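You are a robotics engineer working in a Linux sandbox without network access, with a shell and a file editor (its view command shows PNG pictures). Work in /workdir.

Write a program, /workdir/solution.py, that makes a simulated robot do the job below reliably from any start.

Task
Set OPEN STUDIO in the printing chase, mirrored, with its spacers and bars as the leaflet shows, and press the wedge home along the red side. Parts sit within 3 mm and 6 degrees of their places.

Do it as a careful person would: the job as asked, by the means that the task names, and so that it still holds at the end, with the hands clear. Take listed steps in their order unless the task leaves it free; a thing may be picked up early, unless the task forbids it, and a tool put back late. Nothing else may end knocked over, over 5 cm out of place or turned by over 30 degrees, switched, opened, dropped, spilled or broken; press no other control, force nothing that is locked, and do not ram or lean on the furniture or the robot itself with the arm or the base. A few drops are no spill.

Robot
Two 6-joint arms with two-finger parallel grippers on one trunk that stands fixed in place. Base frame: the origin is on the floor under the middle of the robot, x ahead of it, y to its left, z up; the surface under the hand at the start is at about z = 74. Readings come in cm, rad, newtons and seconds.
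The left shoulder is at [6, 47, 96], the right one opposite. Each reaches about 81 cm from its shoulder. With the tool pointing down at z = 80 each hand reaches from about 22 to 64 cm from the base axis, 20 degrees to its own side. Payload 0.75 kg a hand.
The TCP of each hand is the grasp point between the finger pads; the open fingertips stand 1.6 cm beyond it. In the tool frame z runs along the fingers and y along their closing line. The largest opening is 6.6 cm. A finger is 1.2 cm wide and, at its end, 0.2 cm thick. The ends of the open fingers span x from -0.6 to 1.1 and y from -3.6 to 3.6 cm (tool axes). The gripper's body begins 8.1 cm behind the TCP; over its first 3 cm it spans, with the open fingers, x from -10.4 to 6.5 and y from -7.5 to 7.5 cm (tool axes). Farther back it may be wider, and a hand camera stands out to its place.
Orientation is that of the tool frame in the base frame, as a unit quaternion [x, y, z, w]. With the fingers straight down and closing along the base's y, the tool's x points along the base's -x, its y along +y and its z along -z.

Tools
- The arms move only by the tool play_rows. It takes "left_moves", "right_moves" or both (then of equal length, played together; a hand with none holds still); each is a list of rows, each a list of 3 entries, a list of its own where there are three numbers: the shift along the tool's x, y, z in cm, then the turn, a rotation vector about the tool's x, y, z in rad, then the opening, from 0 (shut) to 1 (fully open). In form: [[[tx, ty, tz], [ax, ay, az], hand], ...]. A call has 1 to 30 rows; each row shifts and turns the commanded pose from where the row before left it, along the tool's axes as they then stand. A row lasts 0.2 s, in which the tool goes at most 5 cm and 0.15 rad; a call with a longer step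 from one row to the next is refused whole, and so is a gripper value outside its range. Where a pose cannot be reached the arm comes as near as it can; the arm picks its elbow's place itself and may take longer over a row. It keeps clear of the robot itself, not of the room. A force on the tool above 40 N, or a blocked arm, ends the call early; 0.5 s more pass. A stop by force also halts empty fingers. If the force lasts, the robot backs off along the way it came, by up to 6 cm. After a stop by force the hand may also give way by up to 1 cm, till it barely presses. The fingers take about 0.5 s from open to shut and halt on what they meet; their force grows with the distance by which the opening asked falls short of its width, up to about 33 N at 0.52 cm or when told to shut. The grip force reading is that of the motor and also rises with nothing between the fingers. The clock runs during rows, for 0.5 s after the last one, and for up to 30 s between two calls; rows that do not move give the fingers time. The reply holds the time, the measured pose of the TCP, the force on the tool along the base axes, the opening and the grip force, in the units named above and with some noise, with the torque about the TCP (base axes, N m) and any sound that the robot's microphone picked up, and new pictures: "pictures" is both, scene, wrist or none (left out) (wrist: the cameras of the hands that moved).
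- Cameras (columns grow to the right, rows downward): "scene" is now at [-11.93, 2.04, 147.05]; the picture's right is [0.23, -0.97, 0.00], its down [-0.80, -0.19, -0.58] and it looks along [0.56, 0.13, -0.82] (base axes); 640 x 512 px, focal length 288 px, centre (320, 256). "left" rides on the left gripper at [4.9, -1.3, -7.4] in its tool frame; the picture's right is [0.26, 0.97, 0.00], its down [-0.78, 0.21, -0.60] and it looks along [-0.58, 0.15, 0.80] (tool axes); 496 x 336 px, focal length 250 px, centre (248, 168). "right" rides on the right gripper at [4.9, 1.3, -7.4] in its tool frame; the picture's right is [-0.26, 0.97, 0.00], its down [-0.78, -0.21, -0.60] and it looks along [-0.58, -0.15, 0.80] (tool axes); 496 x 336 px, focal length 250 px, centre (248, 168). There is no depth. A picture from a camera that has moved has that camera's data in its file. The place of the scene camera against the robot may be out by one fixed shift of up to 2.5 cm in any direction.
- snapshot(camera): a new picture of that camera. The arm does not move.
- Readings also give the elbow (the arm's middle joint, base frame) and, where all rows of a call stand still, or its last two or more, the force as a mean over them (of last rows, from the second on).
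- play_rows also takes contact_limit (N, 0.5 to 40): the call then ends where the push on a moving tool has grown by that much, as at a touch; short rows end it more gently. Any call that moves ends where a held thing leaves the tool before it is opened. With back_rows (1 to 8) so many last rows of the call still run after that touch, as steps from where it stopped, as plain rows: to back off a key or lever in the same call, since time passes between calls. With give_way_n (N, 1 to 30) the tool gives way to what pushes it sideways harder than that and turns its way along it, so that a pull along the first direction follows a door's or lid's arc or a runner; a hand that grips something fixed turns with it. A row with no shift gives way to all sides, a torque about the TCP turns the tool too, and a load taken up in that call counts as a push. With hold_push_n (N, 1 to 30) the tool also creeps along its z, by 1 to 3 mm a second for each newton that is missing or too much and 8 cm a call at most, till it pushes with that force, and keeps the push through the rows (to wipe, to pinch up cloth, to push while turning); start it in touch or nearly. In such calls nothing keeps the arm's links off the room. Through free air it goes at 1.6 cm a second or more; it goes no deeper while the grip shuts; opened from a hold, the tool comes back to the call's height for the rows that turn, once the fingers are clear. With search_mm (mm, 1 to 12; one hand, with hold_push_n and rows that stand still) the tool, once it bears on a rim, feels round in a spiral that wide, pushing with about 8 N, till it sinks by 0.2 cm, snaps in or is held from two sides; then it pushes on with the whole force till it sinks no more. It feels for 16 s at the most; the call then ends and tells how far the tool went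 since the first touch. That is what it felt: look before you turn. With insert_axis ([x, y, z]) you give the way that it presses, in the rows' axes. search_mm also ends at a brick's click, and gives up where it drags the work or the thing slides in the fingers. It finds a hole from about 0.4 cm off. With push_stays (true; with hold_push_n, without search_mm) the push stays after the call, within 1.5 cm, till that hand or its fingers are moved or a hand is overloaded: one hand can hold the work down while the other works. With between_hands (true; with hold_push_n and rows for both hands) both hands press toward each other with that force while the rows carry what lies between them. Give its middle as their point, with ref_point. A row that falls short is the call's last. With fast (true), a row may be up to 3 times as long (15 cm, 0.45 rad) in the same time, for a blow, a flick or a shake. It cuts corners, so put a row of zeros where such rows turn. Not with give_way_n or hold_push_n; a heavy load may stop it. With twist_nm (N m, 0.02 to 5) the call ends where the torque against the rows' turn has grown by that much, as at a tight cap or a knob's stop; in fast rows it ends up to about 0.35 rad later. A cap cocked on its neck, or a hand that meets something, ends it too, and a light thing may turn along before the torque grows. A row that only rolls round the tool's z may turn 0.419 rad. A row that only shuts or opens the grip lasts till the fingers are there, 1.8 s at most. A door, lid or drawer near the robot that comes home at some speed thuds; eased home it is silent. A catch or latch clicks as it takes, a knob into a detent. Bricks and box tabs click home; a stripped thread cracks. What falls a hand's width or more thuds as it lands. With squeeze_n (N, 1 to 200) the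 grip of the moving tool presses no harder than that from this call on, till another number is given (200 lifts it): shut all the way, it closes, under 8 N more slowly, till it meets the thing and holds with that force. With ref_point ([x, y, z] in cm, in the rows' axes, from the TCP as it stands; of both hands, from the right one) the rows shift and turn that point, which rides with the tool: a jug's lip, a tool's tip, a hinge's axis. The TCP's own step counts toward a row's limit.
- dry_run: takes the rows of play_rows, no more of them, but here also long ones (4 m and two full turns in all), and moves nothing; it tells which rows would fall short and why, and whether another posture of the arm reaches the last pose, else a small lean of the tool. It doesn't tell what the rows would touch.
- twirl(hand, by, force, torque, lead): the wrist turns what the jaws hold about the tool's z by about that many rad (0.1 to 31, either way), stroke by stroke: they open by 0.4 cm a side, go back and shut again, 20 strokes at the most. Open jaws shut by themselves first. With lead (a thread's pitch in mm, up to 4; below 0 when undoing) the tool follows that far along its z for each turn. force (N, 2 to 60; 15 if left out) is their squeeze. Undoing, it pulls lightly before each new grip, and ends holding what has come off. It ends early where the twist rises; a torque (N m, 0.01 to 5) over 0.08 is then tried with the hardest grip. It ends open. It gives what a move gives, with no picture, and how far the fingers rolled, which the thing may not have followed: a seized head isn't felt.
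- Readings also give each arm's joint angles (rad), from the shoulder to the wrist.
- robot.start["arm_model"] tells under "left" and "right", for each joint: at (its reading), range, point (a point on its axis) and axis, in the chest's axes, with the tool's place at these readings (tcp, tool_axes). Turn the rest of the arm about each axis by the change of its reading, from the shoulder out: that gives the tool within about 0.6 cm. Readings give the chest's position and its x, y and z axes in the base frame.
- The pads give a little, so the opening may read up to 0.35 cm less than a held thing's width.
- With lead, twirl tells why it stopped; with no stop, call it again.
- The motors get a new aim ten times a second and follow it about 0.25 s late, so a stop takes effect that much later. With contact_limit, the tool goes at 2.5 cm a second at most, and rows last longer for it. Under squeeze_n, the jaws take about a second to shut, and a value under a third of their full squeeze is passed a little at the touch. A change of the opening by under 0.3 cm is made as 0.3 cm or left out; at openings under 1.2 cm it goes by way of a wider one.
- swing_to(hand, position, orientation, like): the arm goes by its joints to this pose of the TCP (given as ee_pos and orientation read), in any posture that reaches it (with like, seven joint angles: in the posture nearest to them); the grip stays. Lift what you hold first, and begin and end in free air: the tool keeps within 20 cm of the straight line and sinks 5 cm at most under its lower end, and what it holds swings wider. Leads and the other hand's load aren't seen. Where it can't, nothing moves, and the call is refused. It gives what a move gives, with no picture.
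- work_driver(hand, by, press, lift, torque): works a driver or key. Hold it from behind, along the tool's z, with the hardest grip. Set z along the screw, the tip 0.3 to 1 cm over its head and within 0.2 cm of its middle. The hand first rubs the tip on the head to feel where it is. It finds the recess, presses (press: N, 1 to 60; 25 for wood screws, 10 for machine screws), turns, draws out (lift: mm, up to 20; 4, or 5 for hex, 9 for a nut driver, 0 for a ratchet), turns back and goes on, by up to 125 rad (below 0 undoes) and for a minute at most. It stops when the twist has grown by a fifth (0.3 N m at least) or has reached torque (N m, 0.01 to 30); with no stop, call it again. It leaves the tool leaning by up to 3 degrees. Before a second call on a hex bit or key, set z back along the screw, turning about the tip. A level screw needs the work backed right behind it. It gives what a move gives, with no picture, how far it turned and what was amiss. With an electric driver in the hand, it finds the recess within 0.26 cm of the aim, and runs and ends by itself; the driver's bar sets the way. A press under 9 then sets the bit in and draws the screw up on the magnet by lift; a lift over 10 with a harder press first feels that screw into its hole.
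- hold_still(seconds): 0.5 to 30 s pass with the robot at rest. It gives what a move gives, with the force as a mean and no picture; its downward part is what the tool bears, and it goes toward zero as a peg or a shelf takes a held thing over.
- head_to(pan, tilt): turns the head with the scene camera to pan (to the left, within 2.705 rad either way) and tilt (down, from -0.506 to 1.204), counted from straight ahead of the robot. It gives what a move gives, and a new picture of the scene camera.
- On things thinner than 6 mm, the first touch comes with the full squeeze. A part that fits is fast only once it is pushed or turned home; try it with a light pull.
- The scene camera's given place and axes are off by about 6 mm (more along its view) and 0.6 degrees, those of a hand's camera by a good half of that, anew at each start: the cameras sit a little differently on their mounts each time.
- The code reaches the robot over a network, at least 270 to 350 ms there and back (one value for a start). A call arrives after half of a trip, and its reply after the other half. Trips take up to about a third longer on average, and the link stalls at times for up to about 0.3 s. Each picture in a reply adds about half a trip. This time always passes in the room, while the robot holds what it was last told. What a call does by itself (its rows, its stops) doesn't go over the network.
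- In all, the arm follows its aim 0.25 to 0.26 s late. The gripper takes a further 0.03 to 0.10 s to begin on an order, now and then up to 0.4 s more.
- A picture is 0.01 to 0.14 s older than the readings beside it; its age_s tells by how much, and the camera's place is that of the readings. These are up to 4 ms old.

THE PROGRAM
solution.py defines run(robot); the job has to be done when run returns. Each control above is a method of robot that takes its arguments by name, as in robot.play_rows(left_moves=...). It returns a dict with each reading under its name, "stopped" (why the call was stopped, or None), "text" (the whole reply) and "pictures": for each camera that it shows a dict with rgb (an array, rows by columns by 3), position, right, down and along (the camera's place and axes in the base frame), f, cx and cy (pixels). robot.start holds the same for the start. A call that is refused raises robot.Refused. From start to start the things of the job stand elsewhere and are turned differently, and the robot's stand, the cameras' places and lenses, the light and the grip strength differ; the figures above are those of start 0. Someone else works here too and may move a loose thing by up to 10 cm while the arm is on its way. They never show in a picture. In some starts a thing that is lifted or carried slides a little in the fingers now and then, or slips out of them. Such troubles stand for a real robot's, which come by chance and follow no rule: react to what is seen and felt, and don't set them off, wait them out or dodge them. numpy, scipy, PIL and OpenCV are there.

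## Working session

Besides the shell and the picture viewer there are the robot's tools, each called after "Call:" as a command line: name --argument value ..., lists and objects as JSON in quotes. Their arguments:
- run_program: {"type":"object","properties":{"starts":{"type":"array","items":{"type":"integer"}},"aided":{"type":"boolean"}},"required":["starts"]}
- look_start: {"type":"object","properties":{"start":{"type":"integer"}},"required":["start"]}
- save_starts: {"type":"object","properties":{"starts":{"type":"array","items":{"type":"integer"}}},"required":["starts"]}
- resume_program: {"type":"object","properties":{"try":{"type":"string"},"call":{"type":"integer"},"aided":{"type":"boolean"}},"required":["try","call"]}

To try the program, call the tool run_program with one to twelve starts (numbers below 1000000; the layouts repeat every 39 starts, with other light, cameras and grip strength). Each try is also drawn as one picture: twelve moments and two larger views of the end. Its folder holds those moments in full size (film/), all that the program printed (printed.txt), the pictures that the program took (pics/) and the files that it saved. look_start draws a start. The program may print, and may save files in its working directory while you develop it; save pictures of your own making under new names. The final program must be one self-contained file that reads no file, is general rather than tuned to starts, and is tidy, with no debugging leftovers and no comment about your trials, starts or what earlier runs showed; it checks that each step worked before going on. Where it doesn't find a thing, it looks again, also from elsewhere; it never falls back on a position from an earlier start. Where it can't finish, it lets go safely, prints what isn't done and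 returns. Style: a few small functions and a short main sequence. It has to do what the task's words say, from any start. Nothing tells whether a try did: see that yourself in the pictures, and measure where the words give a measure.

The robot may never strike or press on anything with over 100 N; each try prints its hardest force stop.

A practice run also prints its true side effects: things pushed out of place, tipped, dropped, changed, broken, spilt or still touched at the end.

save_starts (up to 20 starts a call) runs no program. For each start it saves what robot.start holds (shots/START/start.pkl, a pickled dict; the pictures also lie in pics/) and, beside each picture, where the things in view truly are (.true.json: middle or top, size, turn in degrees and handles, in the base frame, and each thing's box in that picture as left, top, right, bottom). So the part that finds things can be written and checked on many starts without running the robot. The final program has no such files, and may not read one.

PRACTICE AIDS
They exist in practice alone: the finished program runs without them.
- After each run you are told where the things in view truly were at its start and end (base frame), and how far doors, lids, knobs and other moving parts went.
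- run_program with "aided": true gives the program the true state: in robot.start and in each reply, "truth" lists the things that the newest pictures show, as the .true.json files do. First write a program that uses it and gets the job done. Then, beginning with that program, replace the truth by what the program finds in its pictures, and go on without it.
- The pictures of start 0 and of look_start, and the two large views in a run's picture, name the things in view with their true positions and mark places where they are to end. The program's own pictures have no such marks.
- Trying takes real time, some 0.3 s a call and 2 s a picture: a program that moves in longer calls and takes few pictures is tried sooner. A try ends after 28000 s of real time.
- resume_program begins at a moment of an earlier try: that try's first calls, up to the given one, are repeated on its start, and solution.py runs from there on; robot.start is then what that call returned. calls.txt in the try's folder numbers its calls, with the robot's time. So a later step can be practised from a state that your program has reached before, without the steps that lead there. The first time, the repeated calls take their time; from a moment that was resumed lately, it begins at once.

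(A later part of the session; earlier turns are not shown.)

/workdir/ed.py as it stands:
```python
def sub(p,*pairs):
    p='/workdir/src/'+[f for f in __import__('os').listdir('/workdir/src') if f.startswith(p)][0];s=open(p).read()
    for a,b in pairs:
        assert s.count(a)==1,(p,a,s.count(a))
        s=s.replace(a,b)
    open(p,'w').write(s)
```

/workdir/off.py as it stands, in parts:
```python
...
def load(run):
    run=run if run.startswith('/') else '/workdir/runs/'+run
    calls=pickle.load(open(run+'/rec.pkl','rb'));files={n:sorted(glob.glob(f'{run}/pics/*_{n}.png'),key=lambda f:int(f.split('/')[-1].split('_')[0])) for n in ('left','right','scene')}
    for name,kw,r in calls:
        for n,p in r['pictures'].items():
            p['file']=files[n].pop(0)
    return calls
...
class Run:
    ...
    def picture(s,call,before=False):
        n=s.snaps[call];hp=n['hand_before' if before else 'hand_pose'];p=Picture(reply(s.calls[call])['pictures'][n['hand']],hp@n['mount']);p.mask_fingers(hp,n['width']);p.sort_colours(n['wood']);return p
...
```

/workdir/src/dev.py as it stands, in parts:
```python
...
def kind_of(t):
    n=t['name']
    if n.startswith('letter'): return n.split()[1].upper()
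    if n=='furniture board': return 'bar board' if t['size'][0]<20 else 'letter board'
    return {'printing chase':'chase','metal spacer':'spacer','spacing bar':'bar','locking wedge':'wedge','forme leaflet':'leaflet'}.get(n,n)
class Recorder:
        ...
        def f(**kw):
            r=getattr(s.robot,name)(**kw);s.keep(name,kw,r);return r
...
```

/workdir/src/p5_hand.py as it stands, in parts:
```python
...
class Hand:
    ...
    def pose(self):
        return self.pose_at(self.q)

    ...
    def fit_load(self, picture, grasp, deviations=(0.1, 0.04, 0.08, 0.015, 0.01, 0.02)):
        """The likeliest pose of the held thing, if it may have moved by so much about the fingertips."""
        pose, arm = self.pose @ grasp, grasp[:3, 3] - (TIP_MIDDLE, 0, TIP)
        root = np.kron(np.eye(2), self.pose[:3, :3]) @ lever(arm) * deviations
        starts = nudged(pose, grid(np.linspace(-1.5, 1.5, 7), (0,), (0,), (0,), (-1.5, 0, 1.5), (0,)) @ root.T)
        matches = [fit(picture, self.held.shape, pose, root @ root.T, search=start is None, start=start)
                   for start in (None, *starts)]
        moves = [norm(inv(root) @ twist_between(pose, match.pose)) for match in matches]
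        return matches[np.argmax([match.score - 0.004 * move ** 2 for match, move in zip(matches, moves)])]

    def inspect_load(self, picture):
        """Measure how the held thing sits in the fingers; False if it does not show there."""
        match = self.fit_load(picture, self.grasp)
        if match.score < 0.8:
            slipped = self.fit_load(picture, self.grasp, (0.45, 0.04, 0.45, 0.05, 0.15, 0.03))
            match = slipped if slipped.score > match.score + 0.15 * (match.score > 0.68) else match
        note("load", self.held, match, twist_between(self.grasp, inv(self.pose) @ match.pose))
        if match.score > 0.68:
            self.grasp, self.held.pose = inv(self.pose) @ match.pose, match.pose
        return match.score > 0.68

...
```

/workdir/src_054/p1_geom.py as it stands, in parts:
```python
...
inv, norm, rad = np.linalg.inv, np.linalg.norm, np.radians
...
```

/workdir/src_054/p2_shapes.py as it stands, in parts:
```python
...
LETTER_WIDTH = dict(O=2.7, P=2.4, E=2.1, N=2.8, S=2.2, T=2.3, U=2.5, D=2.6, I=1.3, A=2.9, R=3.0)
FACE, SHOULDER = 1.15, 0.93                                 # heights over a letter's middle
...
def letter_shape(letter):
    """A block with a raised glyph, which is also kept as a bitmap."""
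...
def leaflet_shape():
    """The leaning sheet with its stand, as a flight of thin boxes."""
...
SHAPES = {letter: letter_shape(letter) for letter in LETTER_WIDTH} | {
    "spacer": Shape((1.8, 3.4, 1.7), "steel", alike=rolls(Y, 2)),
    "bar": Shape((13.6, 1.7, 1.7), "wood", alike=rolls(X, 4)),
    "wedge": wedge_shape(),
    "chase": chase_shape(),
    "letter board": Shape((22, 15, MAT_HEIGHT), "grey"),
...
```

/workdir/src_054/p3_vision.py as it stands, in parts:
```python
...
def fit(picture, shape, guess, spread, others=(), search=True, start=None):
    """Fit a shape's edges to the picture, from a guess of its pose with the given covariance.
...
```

View /workdir/v/a.png

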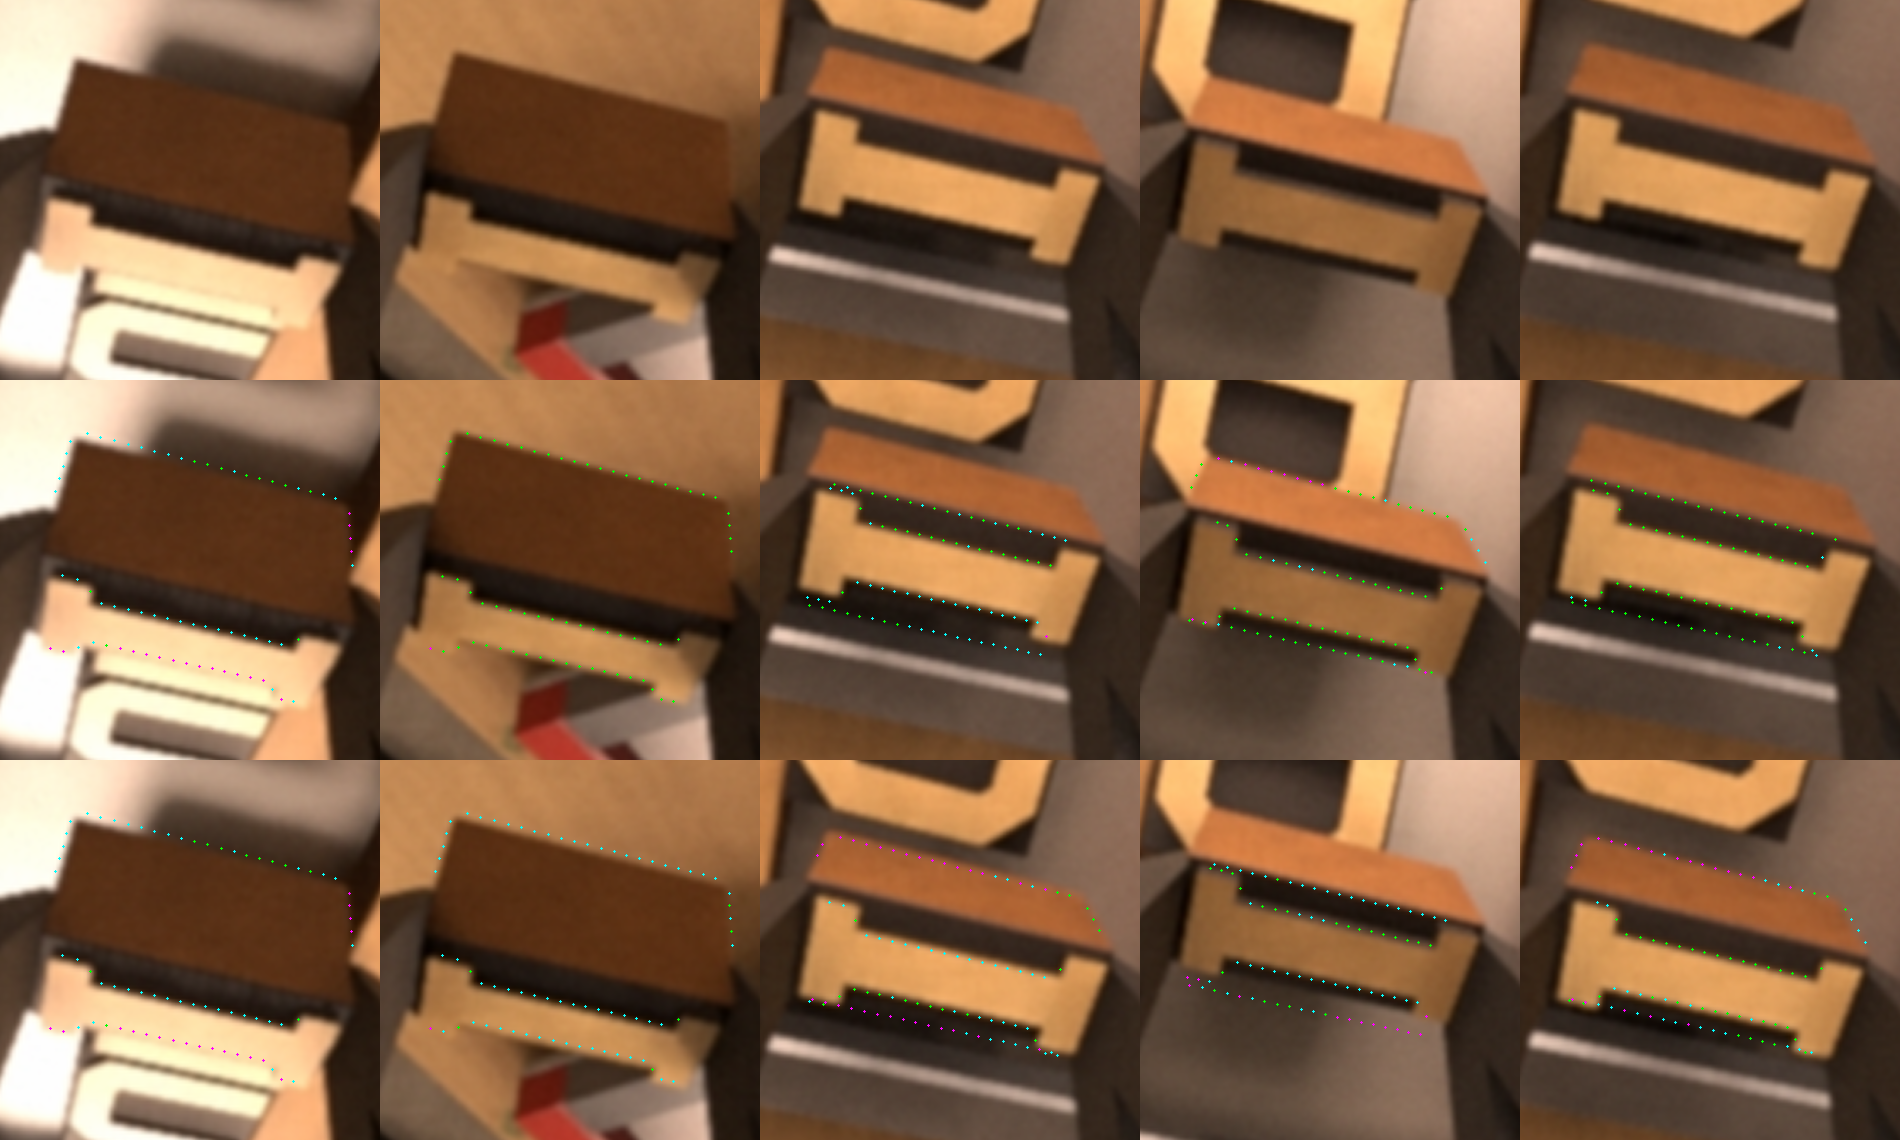

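```bash
cd /workdir && export OMP_NUM_THREADS=1 && cat > t_load.py <<'E'
from off import *
import sys,os,re,multiprocessing as mp
def work(run):
    C=pickle.load(open(f'runs/{run}/rec.pkl','rb'));out=[];n=0
    for line in open(f'runs/{run}/log.txt'):
        m=re.match(r'\s*(\d+) load (\w+)#(\d+) \[s([\d.]+) n(\d+) \(([-\d.]+),([-\d.]+),([-\d.]+) y([-\d.]+) t([\d.]+)\)\] \[(.*)\]',line)
        if not m: continue
        n+=1;call=int(m[1]);tw=np.array(m[11].split(),float);pos=np.array([m[6],m[7],m[8]],float)
        tr=[t for t in C[call][2].get('truth',[]) if kind_of(t)==m[2]]
        if not tr: continue
        t=min(tr,key=lambda t:norm(pos-t['centre']));f=lambda a:min(a%90,90-a%90)
        if float(m[4])<=0.68 or norm(tw[3:])>0.13 or norm(tw[:3])>0.4 or abs(f(t['tilt'])-f(float(m[10])))>6:
            out.append(f"{run} {line.strip()[:130]} true t{t['tilt']} dz{pos[2]-t['centre'][2]:.1f}")
    return out,n
if __name__=='__main__':
    runs=[os.path.basename(r) for p in sys.argv[1:] for r in sorted(glob.glob(f'runs/{p}*')) if os.path.exists(r+'/rec.pkl') and not r.endswith('t281')]
    N=0
    with mp.Pool(2) as pool:
        for out,n in pool.imap(work,runs):
            N+=n
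            for o in out: print(o,flush=True)
    print(N)
E
timeout 570 python3 t_load.py 054 050 047 045 044 043 042 > /tmp/o.txt; wc -l /tmp/o.txt; tail -1 /tmp/o.txt; grep -v "bar#\|wedge#\|spacer#" /tmp/o.txt | sed 's/_start/_/; s/([-0-9.,]* y/(y/; s/  */ /g' | head -70
```

```text
71 /tmp/o.txt
1618
054_273 372 load T#9 [s1.00 n108 (y6.8 t0.0)] [ 0.42 0.01 0.3 0.02 -0.01 -0.02] true t1 dz-0.0
054_279 412 load U#8 [s0.85 n107 (y-88.7 t12.5)] [-0.28 0.02 0.17 -0.02 -0.21 0.01] true t13 dz0.0
054_279 532 load O#12 [s0.90 n155 (y-82.3 t0.3)] [ 0.54 0.05 0.38 -0.02 0. 0.03] true t1 dz0.0
054_282 167 load P#14 [s0.69 n129 (y-88.1 t0.9)] [-0.09 0.09 0.09 0.03 0. -0.03] true t7 dz-0.1
054_282 426 load U#13 [s0.78 n123 (y-89.6 t7.5)] [-0.13 -0.01 -0.13 0.13 -0.04 0.01] true t8 dz-0.2
054_282 483 load I#11 [s0.58 n69 (y-88.6 t0.6)] [-0.03 0.04 -0.04 -0.01 0. -0.01] true t0 dz0.0
054_282 500 load I#11 [s0.87 n81 (y-89.1 t25.3)] [-0.24 0.03 -0.52 0.01 -0.45 0. ] true t1 dz0.5
054_282 502 load I#11 [s0.82 n87 (y-89.6 t25.6)] [ 0.33 -0.02 0.48 -0.01 0.44 0. ] true t26 dz-0.0
054_282 504 load I#11 [s0.94 n78 (y-89.3 t16.4)] [-0.41 0.01 0.01 0. -0.3 -0. ] true t1 dz-0.0
054_282 511 load I#11 [s0.99 n69 (y90.3 t30.9)] [ 0.45 -0.01 -0.28 0. 0.54 0.01] true t31 dz-0.1
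054_282 525 load I#11 [s0.80 n77 (y-89.4 t13.1)] [-0.66 0.01 0.98 0. -0.24 -0. ] true t2 dz-0.8
054_282 527 load I#11 [s0.79 n77 (y-89.7 t0.6)] [-0.02 -0.01 0.06 0. 0. 0. ] true t11 dz-0.9
054_283 437 load T#9 [s0.68 n72 (y-89.7 t0.1)] [0.08 0.02 0.14 0. 0. 0. ] true t0 dz0.2
050_195 382 load T#6 [s0.96 n107 (y6.3 t0.6)] [ 0.35 0.02 0.21 0. 0. -0.01] true t0 dz-0.1
050_198 405 load T#3 [s0.85 n99 (y-91.5 t9.0)] [ 0.32 0.01 -0.11 -0.03 0.14 -0. ] true t6 dz0.2
050_205 528 load O#5 [s0.80 n104 (y-89.7 t1.5)] [ 0.23 -0.01 0.4 0.01 0.02 0.01] true t1 dz0.2
047_172 820 load O#7 [s0.89 n132 (y-0.1 t8.5)] [-0.06 -0.01 -0.11 0.01 -0.14 0. ] true t9 dz0.0
047_187 529 load I#5 [s0.60 n80 (y90.0 t19.9)] [ 0.69 0.06 -0.08 0.02 0.35 0.02] true t0 dz-0.1
047_191 396 load I#11 [s0.74 n70 (y90.7 t1.3)] [ 0.36 0.05 -0.58 -0.03 0. -0.02] true t0 dz0.5
047_191 399 load I#11 [s0.71 n67 (y-134.5 t1.1)] [-0.31 -0.03 0.63 0.02 0.01 0.01] true t1 dz-0.1
045_111 454 load D#12 [s0.68 n121 (y-92.9 t1.0)] [ 0.08 0.02 0.05 -0.01 0.01 0. ] true t3 dz-0.0
045_111 499 load I#16 [s0.75 n70 (y-92.4 t11.0)] [-0.74 0. 0.73 0. -0.2 0. ] true t1 dz-1.0
045_111 501 load I#16 [s0.82 n70 (y-92.4 t0.6)] [-0.01 0. 0.05 -0. 0. -0. ] true t12 dz-1.0
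045_142 450 load U#4 [s0.68 n101 (y-90.4 t0.6)] [-0.12 0.03 0.04 0. 0.01 -0. ] true t2 dz-0.0
044_102 241 load E#4 [s0.87 n101 (y-88.0 t8.4)] [ 0.11 -0. 0.05 -0.01 0.15 -0. ] true t9 dz0.0
044_111 196 load N#9 [s0.68 n145 (y86.2 t0.4)] [-0.07 0.02 -0.13 0. -0. 0. ] true t0 dz-0.0
044_111 439 load I#12 [s0.57 n63 (y-92.5 t3.2)] [-0.06 0.04 0.01 -0.02 -0.05 -0. ] true t3 dz0.0
044_111 545 load I#12 [s0.76 n78 (y-88.1 t89.6)] [ 0.03 0. 0.1 -0.01 -0. 0. ] true t83 dz-0.2
044_111 581 load I#12 [s0.91 n42 (y147.7 t96.0)] [-0.38 -0. 0.5 -0.02 -0.11 -0.01] true t84 dz-0.6
044_81 548 load O#13 [s0.90 n107 (y-90.3 t8.5)] [ 0.3 0.02 -0.18 0.03 0.14 -0. ] true t10 dz-0.0
043_39 207 load N#13 [s0.69 n147 (y89.5 t4.9)] [-0.02 -0.04 -0.07 -0.03 -0.07 -0.01] true t19 dz-1.3
043_39 209 load N#13 [s0.68 n149 (y89.7 t0.2)] [-0.01 -0.02 0.02 -0. -0. 0. ] true t24 dz-1.4
043_39 212 load N#13 [s0.58 n150 (y-44.8 t0.5)] [ 0.08 -0.06 -0.1 -0. -0.01 -0. ] true t24 dz-1.2
043_60 492 load D#12 [s0.92 n116 (y-89.5 t1.0)] [ 0.02 0. 0.4 0.01 -0.01 0. ] true t1 dz0.1
042_35 429 load I#10 [s0.67 n63 (y91.0 t1.1)] [ 0.08 0.04 -0.11 -0.04 -0. -0.03] true t0 dz0.1
1618
```

```bash
cd /workdir && sed -n 1,158p src/p2_shapes.py
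```

```text
# ---------------------------------------------------------------- shapes of the things

TABLE, MAT_HEIGHT = 74.0, 0.8
INNER, FLOOR, RIM = np.array([6.95, 5.95]), -0.45, 0.8      # the chase's well, from its middle
LETTER_WIDTH = dict(O=2.7, P=2.4, E=2.1, N=2.8, S=2.2, T=2.3, U=2.5, D=2.6, I=1.3, A=2.9, R=3.0)
FACE, SHOULDER = 1.15, 0.93                                 # heights over a letter's middle
LIT = ("steel", "wood", "brown")                            # colours of things known by their bright top
PIXEL = 0.16                                                # of a glyph's bitmap
UPRIGHT, HALF_TURN = np.eye(4), turn(Z, np.pi)
QUARTER_TURNS = [turn(axis, angle) for axis in (X, Z) for angle in (np.pi / 2, -np.pi / 2)]


def rectangle(x, y):
    return [(-x, -y), (x, -y), (x, y), (-x, y)]


def glyph_loops(letter):
    """Outline (anticlockwise) and hole of a mirrored glyph, seen from above."""
    a, b, c, t = LETTER_WIDTH[letter] / 2 - 0.08, 1.57, 0.41, 0.63
    i, j, h = a - t, b - t, t / 2
    bowl = [(i, -0.44), (i, -b), (a, -b), (a, b), (c - a, b), (-a, b - c), (-a, c - 0.44), (c - a, -0.44)]
    half = {
        "O": [(c - a, -b), (a - c, -b), (a, c - b), (a, b - c)],
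        "N": [(-a, -b), (0.75 - a, -b), (i, 0.56), (i, -b), (a, -b)],
        "I": [(-a, -b), (a, -b), (a, -1.12), (h, -1.12), (h, 1.12), (a, 1.12)],
        "S": [(h - a, -b), (a - h, -b), (a, h - b), (a, -t), (i, -t), (i, -j), (-i, -j), (-i, -h), (a - h, -h),
              (a, 0), (a, b - h)]}
    whole = {
        "P": bowl,
        "R": bowl + [(-0.87, -0.44), (-a, -b), (0.7 - a, -b), (-0.16, -0.44)],
        "D": [(0.57 - a, -b), (a, -b), (a, b), (0.57 - a, b), (-a, 1), (-a, -1)],
        "E": [(-a, -b), (a, -b), (a, b), (-a, b), (-a, j), (i, j), (i, h), (-0.57, h), (-0.57, -h), (i, -h),
              (i, -j), (-a, -j)],
        "T": [(-h, -b), (h, -b), (h, j), (a, j), (a, b), (-a, b), (-a, j), (-h, j)],
        "U": [(c - a, -b), (a - c, -b), (a, c - b), (a, b), (i, b), (i, -j), (-i, -j), (-i, b), (-a, b),
              (-a, c - b)],
        "A": [(-a, -b), (-i, -b), (-i, -0.69), (i, -0.69), (i, -b), (a, -b), (a, j), (i, b), (-i, b), (-a, j)]}
    outline = whole.get(letter) or half[letter] + [(-x, -y) for x, y in half[letter]]
    low = dict(O=-j, D=-j, P=0.19, R=0.19, A=-0.06).get(letter)
    return [outline] + ([] if low is None else [[(-i, low), (-i, j), (i, j), (i, low)]])


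def loop_edges(outline, z, tone=0):
    """Edges as (start, end, normal of the face on their left, of the other face, tone).

    The tone is +1 or -1 where the left is stronger or weaker in the shape's colour than what lies behind.
    """
    return [((*a, z), (*b, z), Z, -Z, tone) for a, b in zip(outline, outline[1:] + outline[:1])]


def prism_edges(outline, low, high, tone=1):
    """All edges of an upright prism, each once in either direction."""
    edges, ends = [], np.array(outline, float)
    sides = np.cross(np.c_[np.roll(ends, -1, 0) - ends, np.zeros(len(ends))], Z)
    for k, (a, side) in enumerate(zip(ends, sides)):
        b, side, before = ends[(k + 1) % len(ends)], side / norm(side), sides[k - 1] / norm(sides[k - 1])
        for start, end, left, right in (((*a, high), (*b, high), Z, side), ((*a, low), (*b, low), side, -Z),
                                        ((*a, high), (*a, low), side, before)):
            edges += [(start, end, left, right, tone), (end, start, right, left, tone)]
    return edges


class Shape:
    """A rigid model: edges to look for, solid boxes, a colour, and the turns that leave it as it is."""

    def __init__(self, size, colour, edges=None, boxes=None, alike=(UPRIGHT, HALF_TURN), glyph=None):
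        self.half, self.colour, self.alike, self.glyph = np.array(size) / 2, colour, np.array(alike), glyph
        edges = edges or prism_edges(rectangle(*self.half[:2]), -self.half[2], self.half[2])
        self.start, self.end, self.left, self.right, self.tone = (np.array(a, float) for a in zip(*edges))
        self.boxes = np.array(boxes or [(-self.half, self.half)], float)
        self.corners = grid(*[(-1, 1)] * 3) * self.half
        self.radius = norm(self.half)

    def colour_at(self, pose):
        """A letter that has fallen over shows its brown body instead of its face."""
        return "brown" if self.glyph is not None and pose[2, 2] < 0.7 else self.colour

    def height(self, pose):
        """How far the thing reaches above and below its middle."""
        return np.abs(pose[..., 2, :3]) @ self.half


def letter_shape(letter):
    """A block with a raised glyph, which is also kept as a bitmap."""
    a, loops = LETTER_WIDTH[letter] / 2, glyph_loops(letter)
    edges = prism_edges(rectangle(a, 1.7), -FACE, SHOULDER, -1) + sum((loop_edges(l, FACE, 1) for l in loops), [])
    boxes = [((-a, -1.7, -FACE), (a, 1.7, SHOULDER)), ((0.08 - a, -1.57, 0), (a - 0.08, 1.57, FACE))]
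    size = np.array([int(2 * a / PIXEL), 21])
    bitmap = np.zeros(size[::-1] * 8, np.uint8)
    cv2.fillPoly(bitmap, [np.int32(np.round((np.array(l) / PIXEL + size / 2) * 8 - 0.5)) for l in loops], 255)
    glyph = cv2.GaussianBlur(cv2.resize(np.float32(bitmap), size, interpolation=cv2.INTER_AREA), (0, 0), 0.5)
    alike = (UPRIGHT, HALF_TURN) if letter in "OINS" else (UPRIGHT,)
    return Shape((2 * a, 3.4, 2.3), "light", edges, boxes, alike, glyph)


def wedge_shape():
    """A tall bar that tapers at its foot."""
    profile = [(-0.5, -1.35), (0.5, -1.35), (0.7, -0.7), (0.7, 1.35), (-0.7, 1.35), (-0.7, -0.7)]
    edges = [(*np.roll(edge[:4], 1, 1), 1) for edge in prism_edges(profile, -6.8, 6.8)]
    boxes = [((-6.8, -0.5, -1.35), (6.8, 0.5, 1.35)), ((-6.8, -0.7, -0.7), (6.8, 0.7, 1.35))]
    return Shape((13.6, 1.4, 2.7), "red", edges, boxes)


def chase_shape():
    """A floor and four walls, chamfered inside; the red wall is at -y."""
    (a, b), (c, d), chamfer = INNER + 1.2, INNER, 0.2
    lip, foot = loop_edges(rectangle(c, d)[::-1], RIM - chamfer), loop_edges(rectangle(c, d), FLOOR)
    red = [(*lip[2][:3], Y, 1), (lip[2][1], lip[2][0], Y, Z, 0), (*foot[0][:4], -1)]
    edges = prism_edges(rectangle(a, b), -RIM, RIM) + lip[:2] + lip[3:] + foot[1:] + red
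    boxes = [((-a, -b, -RIM), (a, b, FLOOR))]
    for c, d, top in ((c, d, RIM - chamfer), (c + chamfer, d + chamfer, RIM)):
        boxes += [((-a, -b, -RIM), (-c, b, top)), ((c, -b, -RIM), (a, b, top)),
                  ((-a, -b, -RIM), (a, -d, top)), ((-a, d, -RIM), (a, b, top))]
    return Shape((2 * a, 2 * b, 2 * RIM), "frame", edges, boxes, (UPRIGHT,))


def leaflet_shape():
    """The leaning sheet with its stand, as a flight of thin boxes."""
    low, high = (-5.6, -14.8), (1.8, 14.8)
    corners = [(-21, *low), (21, *low), (21, *high), (-21, *high)]
    front = np.cross(X, np.subtract(corners[2], corners[1]))
    edges = [(a, b, front, -front, 1) for a, b in zip(corners, corners[1:] + corners[:1])]
    steps = np.linspace(low, high, 9)
    boxes = [((-21, a[0], a[1]), (21, b[0] + 0.4, b[1])) for a, b in zip(steps, steps[1:])]
    return Shape((42, 11.5, 29.6), "paper", edges, boxes + [((-18, -2, -14.8), (18, 5.75, 8))], (UPRIGHT,))


def rolls(axis, count):
    return [flip @ turn(axis, 2 * np.pi * k / count) for k in range(count) for flip in (UPRIGHT, HALF_TURN)]


SHAPES = {letter: letter_shape(letter) for letter in LETTER_WIDTH} | {
    "spacer": Shape((1.8, 3.4, 1.7), "steel", alike=rolls(Y, 2)),
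    "bar": Shape((13.6, 1.7, 1.7), "wood", alike=rolls(X, 4)),
    "wedge": wedge_shape(),
    "chase": chase_shape(),
    "letter board": Shape((22, 15, MAT_HEIGHT), "grey"),
    "bar board": Shape((17, 15, MAT_HEIGHT), "grey"),
    "leaflet": leaflet_shape()}


# ---------------------------------------------------------------- shape of the hand

OPENING, TIP, TIP_MIDDLE = 6.6, 1.585, 0.35     # widest gap; z of the fingertips and x of their middle
FROM_TIPS = shift(-TIP_MIDDLE, 0, -TIP)         # the hand's pose as seen from between its fingertips


def finger_section(rise):
    """Corners of a finger's cross-section at a height over its tip; y counts from its inner face."""
    inner, outer = 0.092 * rise, 0.21 + 0.428 * min(rise, 6)
    back, front = -0.14 - 0.344 * rise, 0.84 + 0.204 * rise
    return [(x, y, TIP - rise) for x in (back, front) for y in (inner, outer)]


def both_fingers(points, width):
    points = np.array(points, float) + Y * width / 2
```

```bash
cd /workdir && export OMP_NUM_THREADS=1 && cat > t_load2.py <<'E'
from off import *
import sys,os,re,copy,multiprocessing as mp,types
def variant(kind,mode):
    s=copy.copy(SHAPES[kind])
    if mode==1: s.tone=np.maximum(s.tone,0)
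    return s
def work(run):
    R=Run(run);out=[]
    for call,n in R.snaps.items():
        if n['grasp_before'] is None: continue
        me=[t for t in n['before'] if t[3]]
        if len(me)!=1 or me[0][0] not in LETTER_WIDTH: continue
        kind=me[0][0];hp=n['hand_before'];g=n['grasp_before']
        if (hp@g)[2,2]<0.75: continue
        tr=[t for t in R.calls[call][2].get('truth',[]) if kind_of(t)==kind]
        if not tr: continue
        t=min(tr,key=lambda t:norm((hp@g)[:3,3]-t['centre']));p=R.picture(call,True);row=[]
        for mode in (0,1):
            h=types.SimpleNamespace(pose=hp,held=types.SimpleNamespace(shape=variant(kind,mode)))
            a=Hand.fit_load(h,p,g);b=Hand.fit_load(h,p,g,(0.45,0.04,0.45,0.05,0.15,0.03)) if a.score<0.9 else a
            for m in (a,b):
                row+=[m.score,np.degrees(np.arccos(m.pose[2,2]))-t['tilt'],m.pose[2,3]-t['centre'][2],norm(m.pose[:3,3]-(hp@g)[:3,3])]
        out.append((run,call,kind,row))
    return out
if __name__=='__main__':
    runs=[os.path.basename(r) for p in sys.argv[1:] for r in sorted(glob.glob(f'runs/{p}*')) if os.path.exists(r+'/snaps.pkl') and not r.endswith('t281')]
    with mp.Pool(2) as pool: res=sum(pool.imap(work,runs),[])
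    pickle.dump(res,open('/tmp/load2.pkl','wb'));print(len(res))
E
time timeout 575 python3 t_load2.py 054 050 047 045 044 043 042; cat > /tmp/an.py <<'E'
import pickle,numpy as np
np.set_printoptions(precision=2,suppress=True,linewidth=200)
res=pickle.load(open('/tmp/load2.pkl','rb'))
A=np.array([r[3] for r in res]).reshape(-1,2,2,4);K=np.array([r[2] for r in res])
for mode in (0,1):
    a,b=A[:,mode,0],A[:,mode,1]
    use=(a[:,0]<0.8)&(b[:,0]>a[:,0]+0.15*(a[:,0]>0.68));c=np.where(use[:,None],b,a)
    for nm,sel in (('I',K=='I'),('rest',K!='I')):
        d=c[sel];print(mode,nm,len(d),'score pct',np.percentile(d[:,0],[1,5,25,50]),'rej',(d[:,0]<=.68).sum(),'tilt>6',((abs(d[:,1])>6)&(d[:,0]>.68)).sum(),'dz>.4',((abs(d[:,2])>.4)&(d[:,0]>.68)).sum(),'rms tilt',np.sqrt(np.median(d[:,1]**2)).round(2),np.percentile(abs(d[:,1]),95).round(1))
for r,a in zip(res,A):
    if a[:,0,0].min()<0.72 or abs(a[:,0,1]).max()>6: print(r[0],r[1],r[2],a[0].ravel(),a[1].ravel())
E
python3 /tmp/an.py
```

```text
1012
0 I 124 score pct [0.58 0.7  0.81 0.88] rej 3 tilt>6 6 dz>.4 5 rms tilt 0.53 9.6
0 rest 888 score pct [0.7  0.76 0.85 0.9 ] rej 2 tilt>6 2 dz>.4 1 rms tilt 0.46 2.4
1 I 124 score pct [0.75 0.8  0.91 0.95] rej 0 tilt>6 0 dz>.4 0 rms tilt 0.48 1.8
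1 rest 888 score pct [0.83 0.87 0.92 0.96] rej 0 tilt>6 2 dz>.4 2 rms tilt 0.44 1.6
054_start273 372 T [ 0.58 -0.2  -0.03  0.21  1.   -0.96 -0.09  0.51] [ 1.   -0.56 -0.05  0.51  1.   -0.56 -0.05  0.51]
054_start275 249 N [ 0.69 -5.2  -0.25  0.16  0.94 -0.32  0.02  0.2 ] [ 0.64 -5.46 -0.21  0.11  0.97 -0.28  0.05  0.24]
054_start277 340 T [ 0.69  0.48 -0.17  0.14  0.69  0.31 -0.31  0.29] [ 0.93  1.06 -0.08  0.05  0.93  1.06 -0.08  0.05]
054_start279 412 U [  0.42 -11.98   0.1    0.1    0.85  -0.56   0.03   0.33] [  0.51 -12.14   0.11   0.11   0.87  -0.47   0.06   0.29]
054_start279 532 O [ 0.4  -0.3   0.    0.04  0.9  -0.82 -0.03  0.66] [ 0.42 -0.59 -0.01  0.09  0.99 -0.84 -0.02  0.65]
054_start280 557 I [0.7  0.2  0.04 0.03 0.7  0.78 0.05 0.03] [0.9  0.45 0.08 0.04 0.9  0.88 0.11 0.07]
054_start282 167 P [ 0.69 -6.13 -0.14  0.16  0.78  0.6  -0.24  0.31] [ 0.8  -5.56 -0.1   0.11  0.95  0.79 -0.18  0.16]
054_start282 426 U [ 0.65 -6.43 -0.06  0.21  0.78 -0.56 -0.14  0.19] [ 0.76 -6.3  -0.07  0.2   0.93 -0.82 -0.05  0.22]
054_start282 483 I [0.58 0.44 0.05 0.07 0.57 1.35 0.1  0.1 ] [ 0.75  0.81 -0.01  0.09  0.75  1.33  0.02  0.07]
054_start282 500 I [ 0.64 -0.05 -0.03  0.06  0.85 24.45  0.49  0.57] [0.94 0.35 0.01 0.05 0.94 0.35 0.01 0.05]
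054_start282 502 I [  0.63 -25.4    0.11   0.05   0.82  -0.38  -0.07   0.58] [  0.62 -25.4    0.12   0.05   0.85   0.92  -0.28   0.7 ]
054_start282 504 I [ 0.65 -0.34  0.04  0.06  0.94 15.42  0.01  0.41] [0.94 0.26 0.03 0.06 0.94 0.26 0.03 0.06]
054_start282 511 I [  0.55 -30.55  -0.61   0.39   0.99  -0.17  -0.06   0.53] [  0.6  -30.81  -0.6    0.36   0.94  -1.55   0.1    0.66]
054_start282 525 I [ 0.68 -0.97  0.13  0.21  0.78 13.2  -0.08  0.5 ] [ 0.9  -0.81  0.01  0.3   0.9  -0.81  0.01  0.3 ]
054_start282 527 I [  0.79 -10.42  -0.91   0.07   0.81   2.36  -0.15   0.76] [  0.64 -10.73  -0.86   0.01   0.92   1.97  -0.24   0.68]
054_start283 437 T [0.67 0.14 0.16 0.16 0.76 3.29 0.07 0.25] [0.97 0.47 0.03 0.27 0.97 0.47 0.03 0.27]
050_start195 422 U [ 0.71 -0.93 -0.03  0.12  0.72  0.06 -0.02  0.08] [ 0.86 -0.19  0.    0.08  0.87  0.45 -0.    0.07]
050_start198 405 T [ 0.55 -4.66 -0.13  0.09  0.85  3.18  0.09  0.34] [ 0.67 -4.48 -0.13  0.09  0.92  0.98 -0.09  0.19]
050_start198 503 I [0.72 0.26 0.05 0.16 0.71 0.58 0.06 0.16] [0.88 0.07 0.05 0.15 0.89 0.41 0.03 0.16]
050_start208 226 E [0.7  0.95 0.17 0.05 0.84 2.91 0.25 0.17] [1.   0.48 0.14 0.02 1.   0.48 0.14 0.02]
050_start208 375 T [ 0.7  -0.54 -0.07  0.08  0.79  1.95  0.08  0.11] [ 0.99 -0.54 -0.06  0.06  0.99 -0.54 -0.06  0.06]
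050_start209 226 E [ 0.65 -4.48 -0.04  0.06  0.82  0.27  0.04  0.15] [ 0.77 -4.36 -0.04  0.05  0.91  0.24  0.07  0.18]
050_start210 243 N [ 0.67 -5.35  0.13  0.13  0.87  0.09 -0.04  0.15] [ 0.82 -5.2   0.15  0.15  0.99 -0.25 -0.01  0.13]
047_start111 256 N [ 0.72  0.32 -0.06  0.08  0.8   2.64 -0.11  0.15] [ 0.85  1.14 -0.01  0.06  0.88 15.2   0.02  0.37]
047_start111 435 U [ 0.71 -0.46 -0.01  0.04  0.86  2.68 -0.06  0.08] [0.95 0.29 0.   0.05 0.95 0.29 0.   0.05]
047_start160 131 O [ 0.72 -2.75 -0.12  0.17  0.8   0.37 -0.18  0.25] [ 0.94 -0.63 -0.06  0.08  0.94 -0.63 -0.06  0.08]
047_start172 527 I [ 0.76 -1.83  0.22  0.3   0.79 -1.31  0.31  0.42] [ 0.7  -1.63  0.19  0.26  0.77  2.11  0.07  0.11]
047_start172 820 O [ 0.51 -8.2  -0.03  0.13  0.89 -0.64  0.02  0.12] [ 0.57 -8.38 -0.02  0.15  0.89 -0.54  0.04  0.14]
047_start187 252 E [ 0.7  -6.04  0.2   0.11  0.93 -0.17 -0.04  0.21] [ 0.74 -6.3   0.18  0.09  0.93 -0.06 -0.05  0.21]
047_start187 529 I [ 0.54  0.43  0.12  0.1   0.6  19.85 -0.14  0.7 ] [0.8  0.13 0.11 0.1  0.79 0.21 0.1  0.11]
047_start191 396 I [0.63 0.36 0.09 0.09 0.75 1.39 0.45 0.68] [0.8  0.15 0.08 0.1  0.79 0.65 0.07 0.09]
047_start191 399 I [ 0.59  0.24  0.26  0.21  0.71  0.12 -0.09  0.7 ] [ 0.64  1.34  0.21  0.28  0.76  0.56 -0.08  0.68]
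045_start111 240 N [ 0.7   0.56 -0.11  0.12  0.78  2.27 -0.16  0.17] [ 0.87  1.28 -0.04  0.08  0.87  1.47 -0.04  0.08]
045_start111 431 U [ 0.71 -0.4   0.08  0.04  0.83  2.67 -0.01  0.17] [0.99 0.13 0.07 0.05 0.99 0.13 0.07 0.05]
045_start111 454 D [ 0.68 -2.12 -0.02  0.1   0.83  2.87  0.23  0.34] [ 0.93 -0.71  0.05  0.14  0.93 -0.71  0.05  0.14]
045_start111 499 I [ 0.6  -0.16 -0.15  0.13  0.8  12.43 -0.1   0.41] [ 0.96  0.04 -0.07  0.13  0.96  0.04 -0.07  0.13]
045_start111 501 I [  0.82 -11.4   -0.95   0.06   0.86   3.48  -0.75   0.35] [  0.67 -11.57  -0.91   0.02   0.89   0.8   -0.13   0.83]
045_start116 153 P [ 0.6  -3.67 -0.09  0.16  0.73  0.11 -0.03  0.11] [ 0.6  -4.14 -0.04  0.11  0.88  0.68 -0.04  0.12]
045_start142 450 U [ 0.68 -1.39 -0.04  0.13  0.71 -0.91 -0.06  0.14] [ 0.86 -0.03  0.06  0.07  0.87  0.6   0.05  0.06]
045_start142 504 I [0.7  0.26 0.09 0.07 0.7  0.29 0.09 0.07] [0.88 0.39 0.12 0.07 0.86 0.62 0.11 0.07]
044_start102 241 E [ 0.64 -8.69  0.02  0.04  0.87 -0.53  0.03  0.12] [ 0.73 -8.24 -0.08  0.13  0.95 -0.74  0.11  0.15]
044_start111 196 N [ 0.68  0.46  0.04  0.15  0.78  3.43 -0.03  0.19] [0.94 1.17 0.08 0.17 0.94 1.17 0.08 0.17]
044_start111 371 U [ 0.71  0.78 -0.04  0.08  0.84  3.53 -0.07  0.07] [0.94 1.2  0.   0.12 0.94 1.2  0.   0.12]
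044_start111 439 I [ 0.52 -2.02  0.    0.04  0.57  0.36  0.02  0.07] [ 0.75 -1.17 -0.03  0.09  0.81  0.26  0.04  0.05]
044_start81 548 O [ 0.55 -9.67 -0.06  0.18  0.9  -1.54  0.06  0.35] [ 0.56 -9.28 -0.23  0.1   0.99  0.33  0.18  0.49]
043_start39 207 N [  0.66 -17.4   -1.19   0.16   0.69 -14.18  -1.23   0.08] [  0.61 -17.53  -1.33   0.11   0.69  -9.71  -0.81   0.53]
043_start39 209 N [  0.68 -23.79  -1.44   0.03   0.68 -23.78  -1.45   0.03] [  0.69 -23.15  -1.33   0.1    0.7  -22.64  -1.29   0.13]
043_start39 212 N [  0.58 -23.53  -1.29   0.14   0.53 -21.74  -1.19   0.24] [  0.66 -22.9   -1.25   0.18   0.97   0.26   0.04   1.57]
043_start46 593 I [0.71 0.41 0.01 0.09 0.72 1.23 0.11 0.18] [ 0.86  0.49 -0.    0.1   0.86  1.06  0.06  0.12]
043_start68 553 I [0.7  0.3  0.05 0.03 0.72 6.55 0.34 0.5 ] [0.84 0.39 0.05 0.03 0.83 0.89 0.09 0.05]
043_start69 460 I [ 0.67  0.25 -0.06  0.07  0.8   2.87  0.07  0.23] [ 0.91  0.57 -0.04  0.05  0.91  0.57 -0.04  0.05]
042_start35 141 O [ 0.71 -0.82  0.2   0.08  0.9   5.9   0.07  0.16] [ 1.   -0.74  0.15  0.07  1.   -0.74  0.15  0.07]
042_start35 429 I [0.59 0.18 0.04 0.04 0.7  5.08 0.76 1.1 ] [0.8  0.12 0.03 0.03 0.8  0.24 0.04 0.04]
042_start35 447 I [0.64 0.61 0.06 0.06 0.84 2.84 0.27 0.27] [0.92 0.38 0.1  0.07 0.92 0.38 0.1  0.07]
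042_start8 515 T [ 0.7  -0.37 -0.04  0.06  0.78  3.03  0.06  0.1 ] [ 0.93 -0.42  0.03  0.05  0.93 -0.42  0.03  0.05]
real	3m47.493s
user	7m1.291s
sys	0m1.759s
```

```bash
cd /workdir && export OMP_NUM_THREADS=1 && cat > /tmp/e.py <<'E'
from ed import sub
sub('p2',('''def letter_shape(letter):
    """A block with a raised glyph, which is also kept as a bitmap."""''','''def letter_shape(letter, tone=-1):
    """A block of the given tone with a raised glyph, which is also kept as a bitmap."""'''),
("-FACE, SHOULDER, -1) + sum","-FACE, SHOULDER, tone) + sum"),
('''    "leaflet": leaflet_shape()}
''','''    "leaflet": leaflet_shape()}
HELD_SHAPES = SHAPES | {letter: letter_shape(letter, 0) for letter in LETTER_WIDTH}     # seen against any ground
'''))
sub('p5',("fit(picture, self.held.shape, pose, root @ root.T,","fit(picture, HELD_SHAPES[self.held.kind], pose, root @ root.T,"),
("        if match.score < 0.8:\n            slipped","        if match.score < 0.85:\n            slipped"),
("match.score + 0.15 * (match.score > 0.68)","match.score + 0.12 * (match.score > 0.68)"))
E
PYTHONPATH=. python3 /tmp/e.py; python3 lint.py; python3 build.py dev
```

```text
unused def run
no doc: ['run', '__init__', '__init__', '__init__', '__init__', 'add', '__init__', 'read']
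2321 lines 204 functions
2447 lines
```

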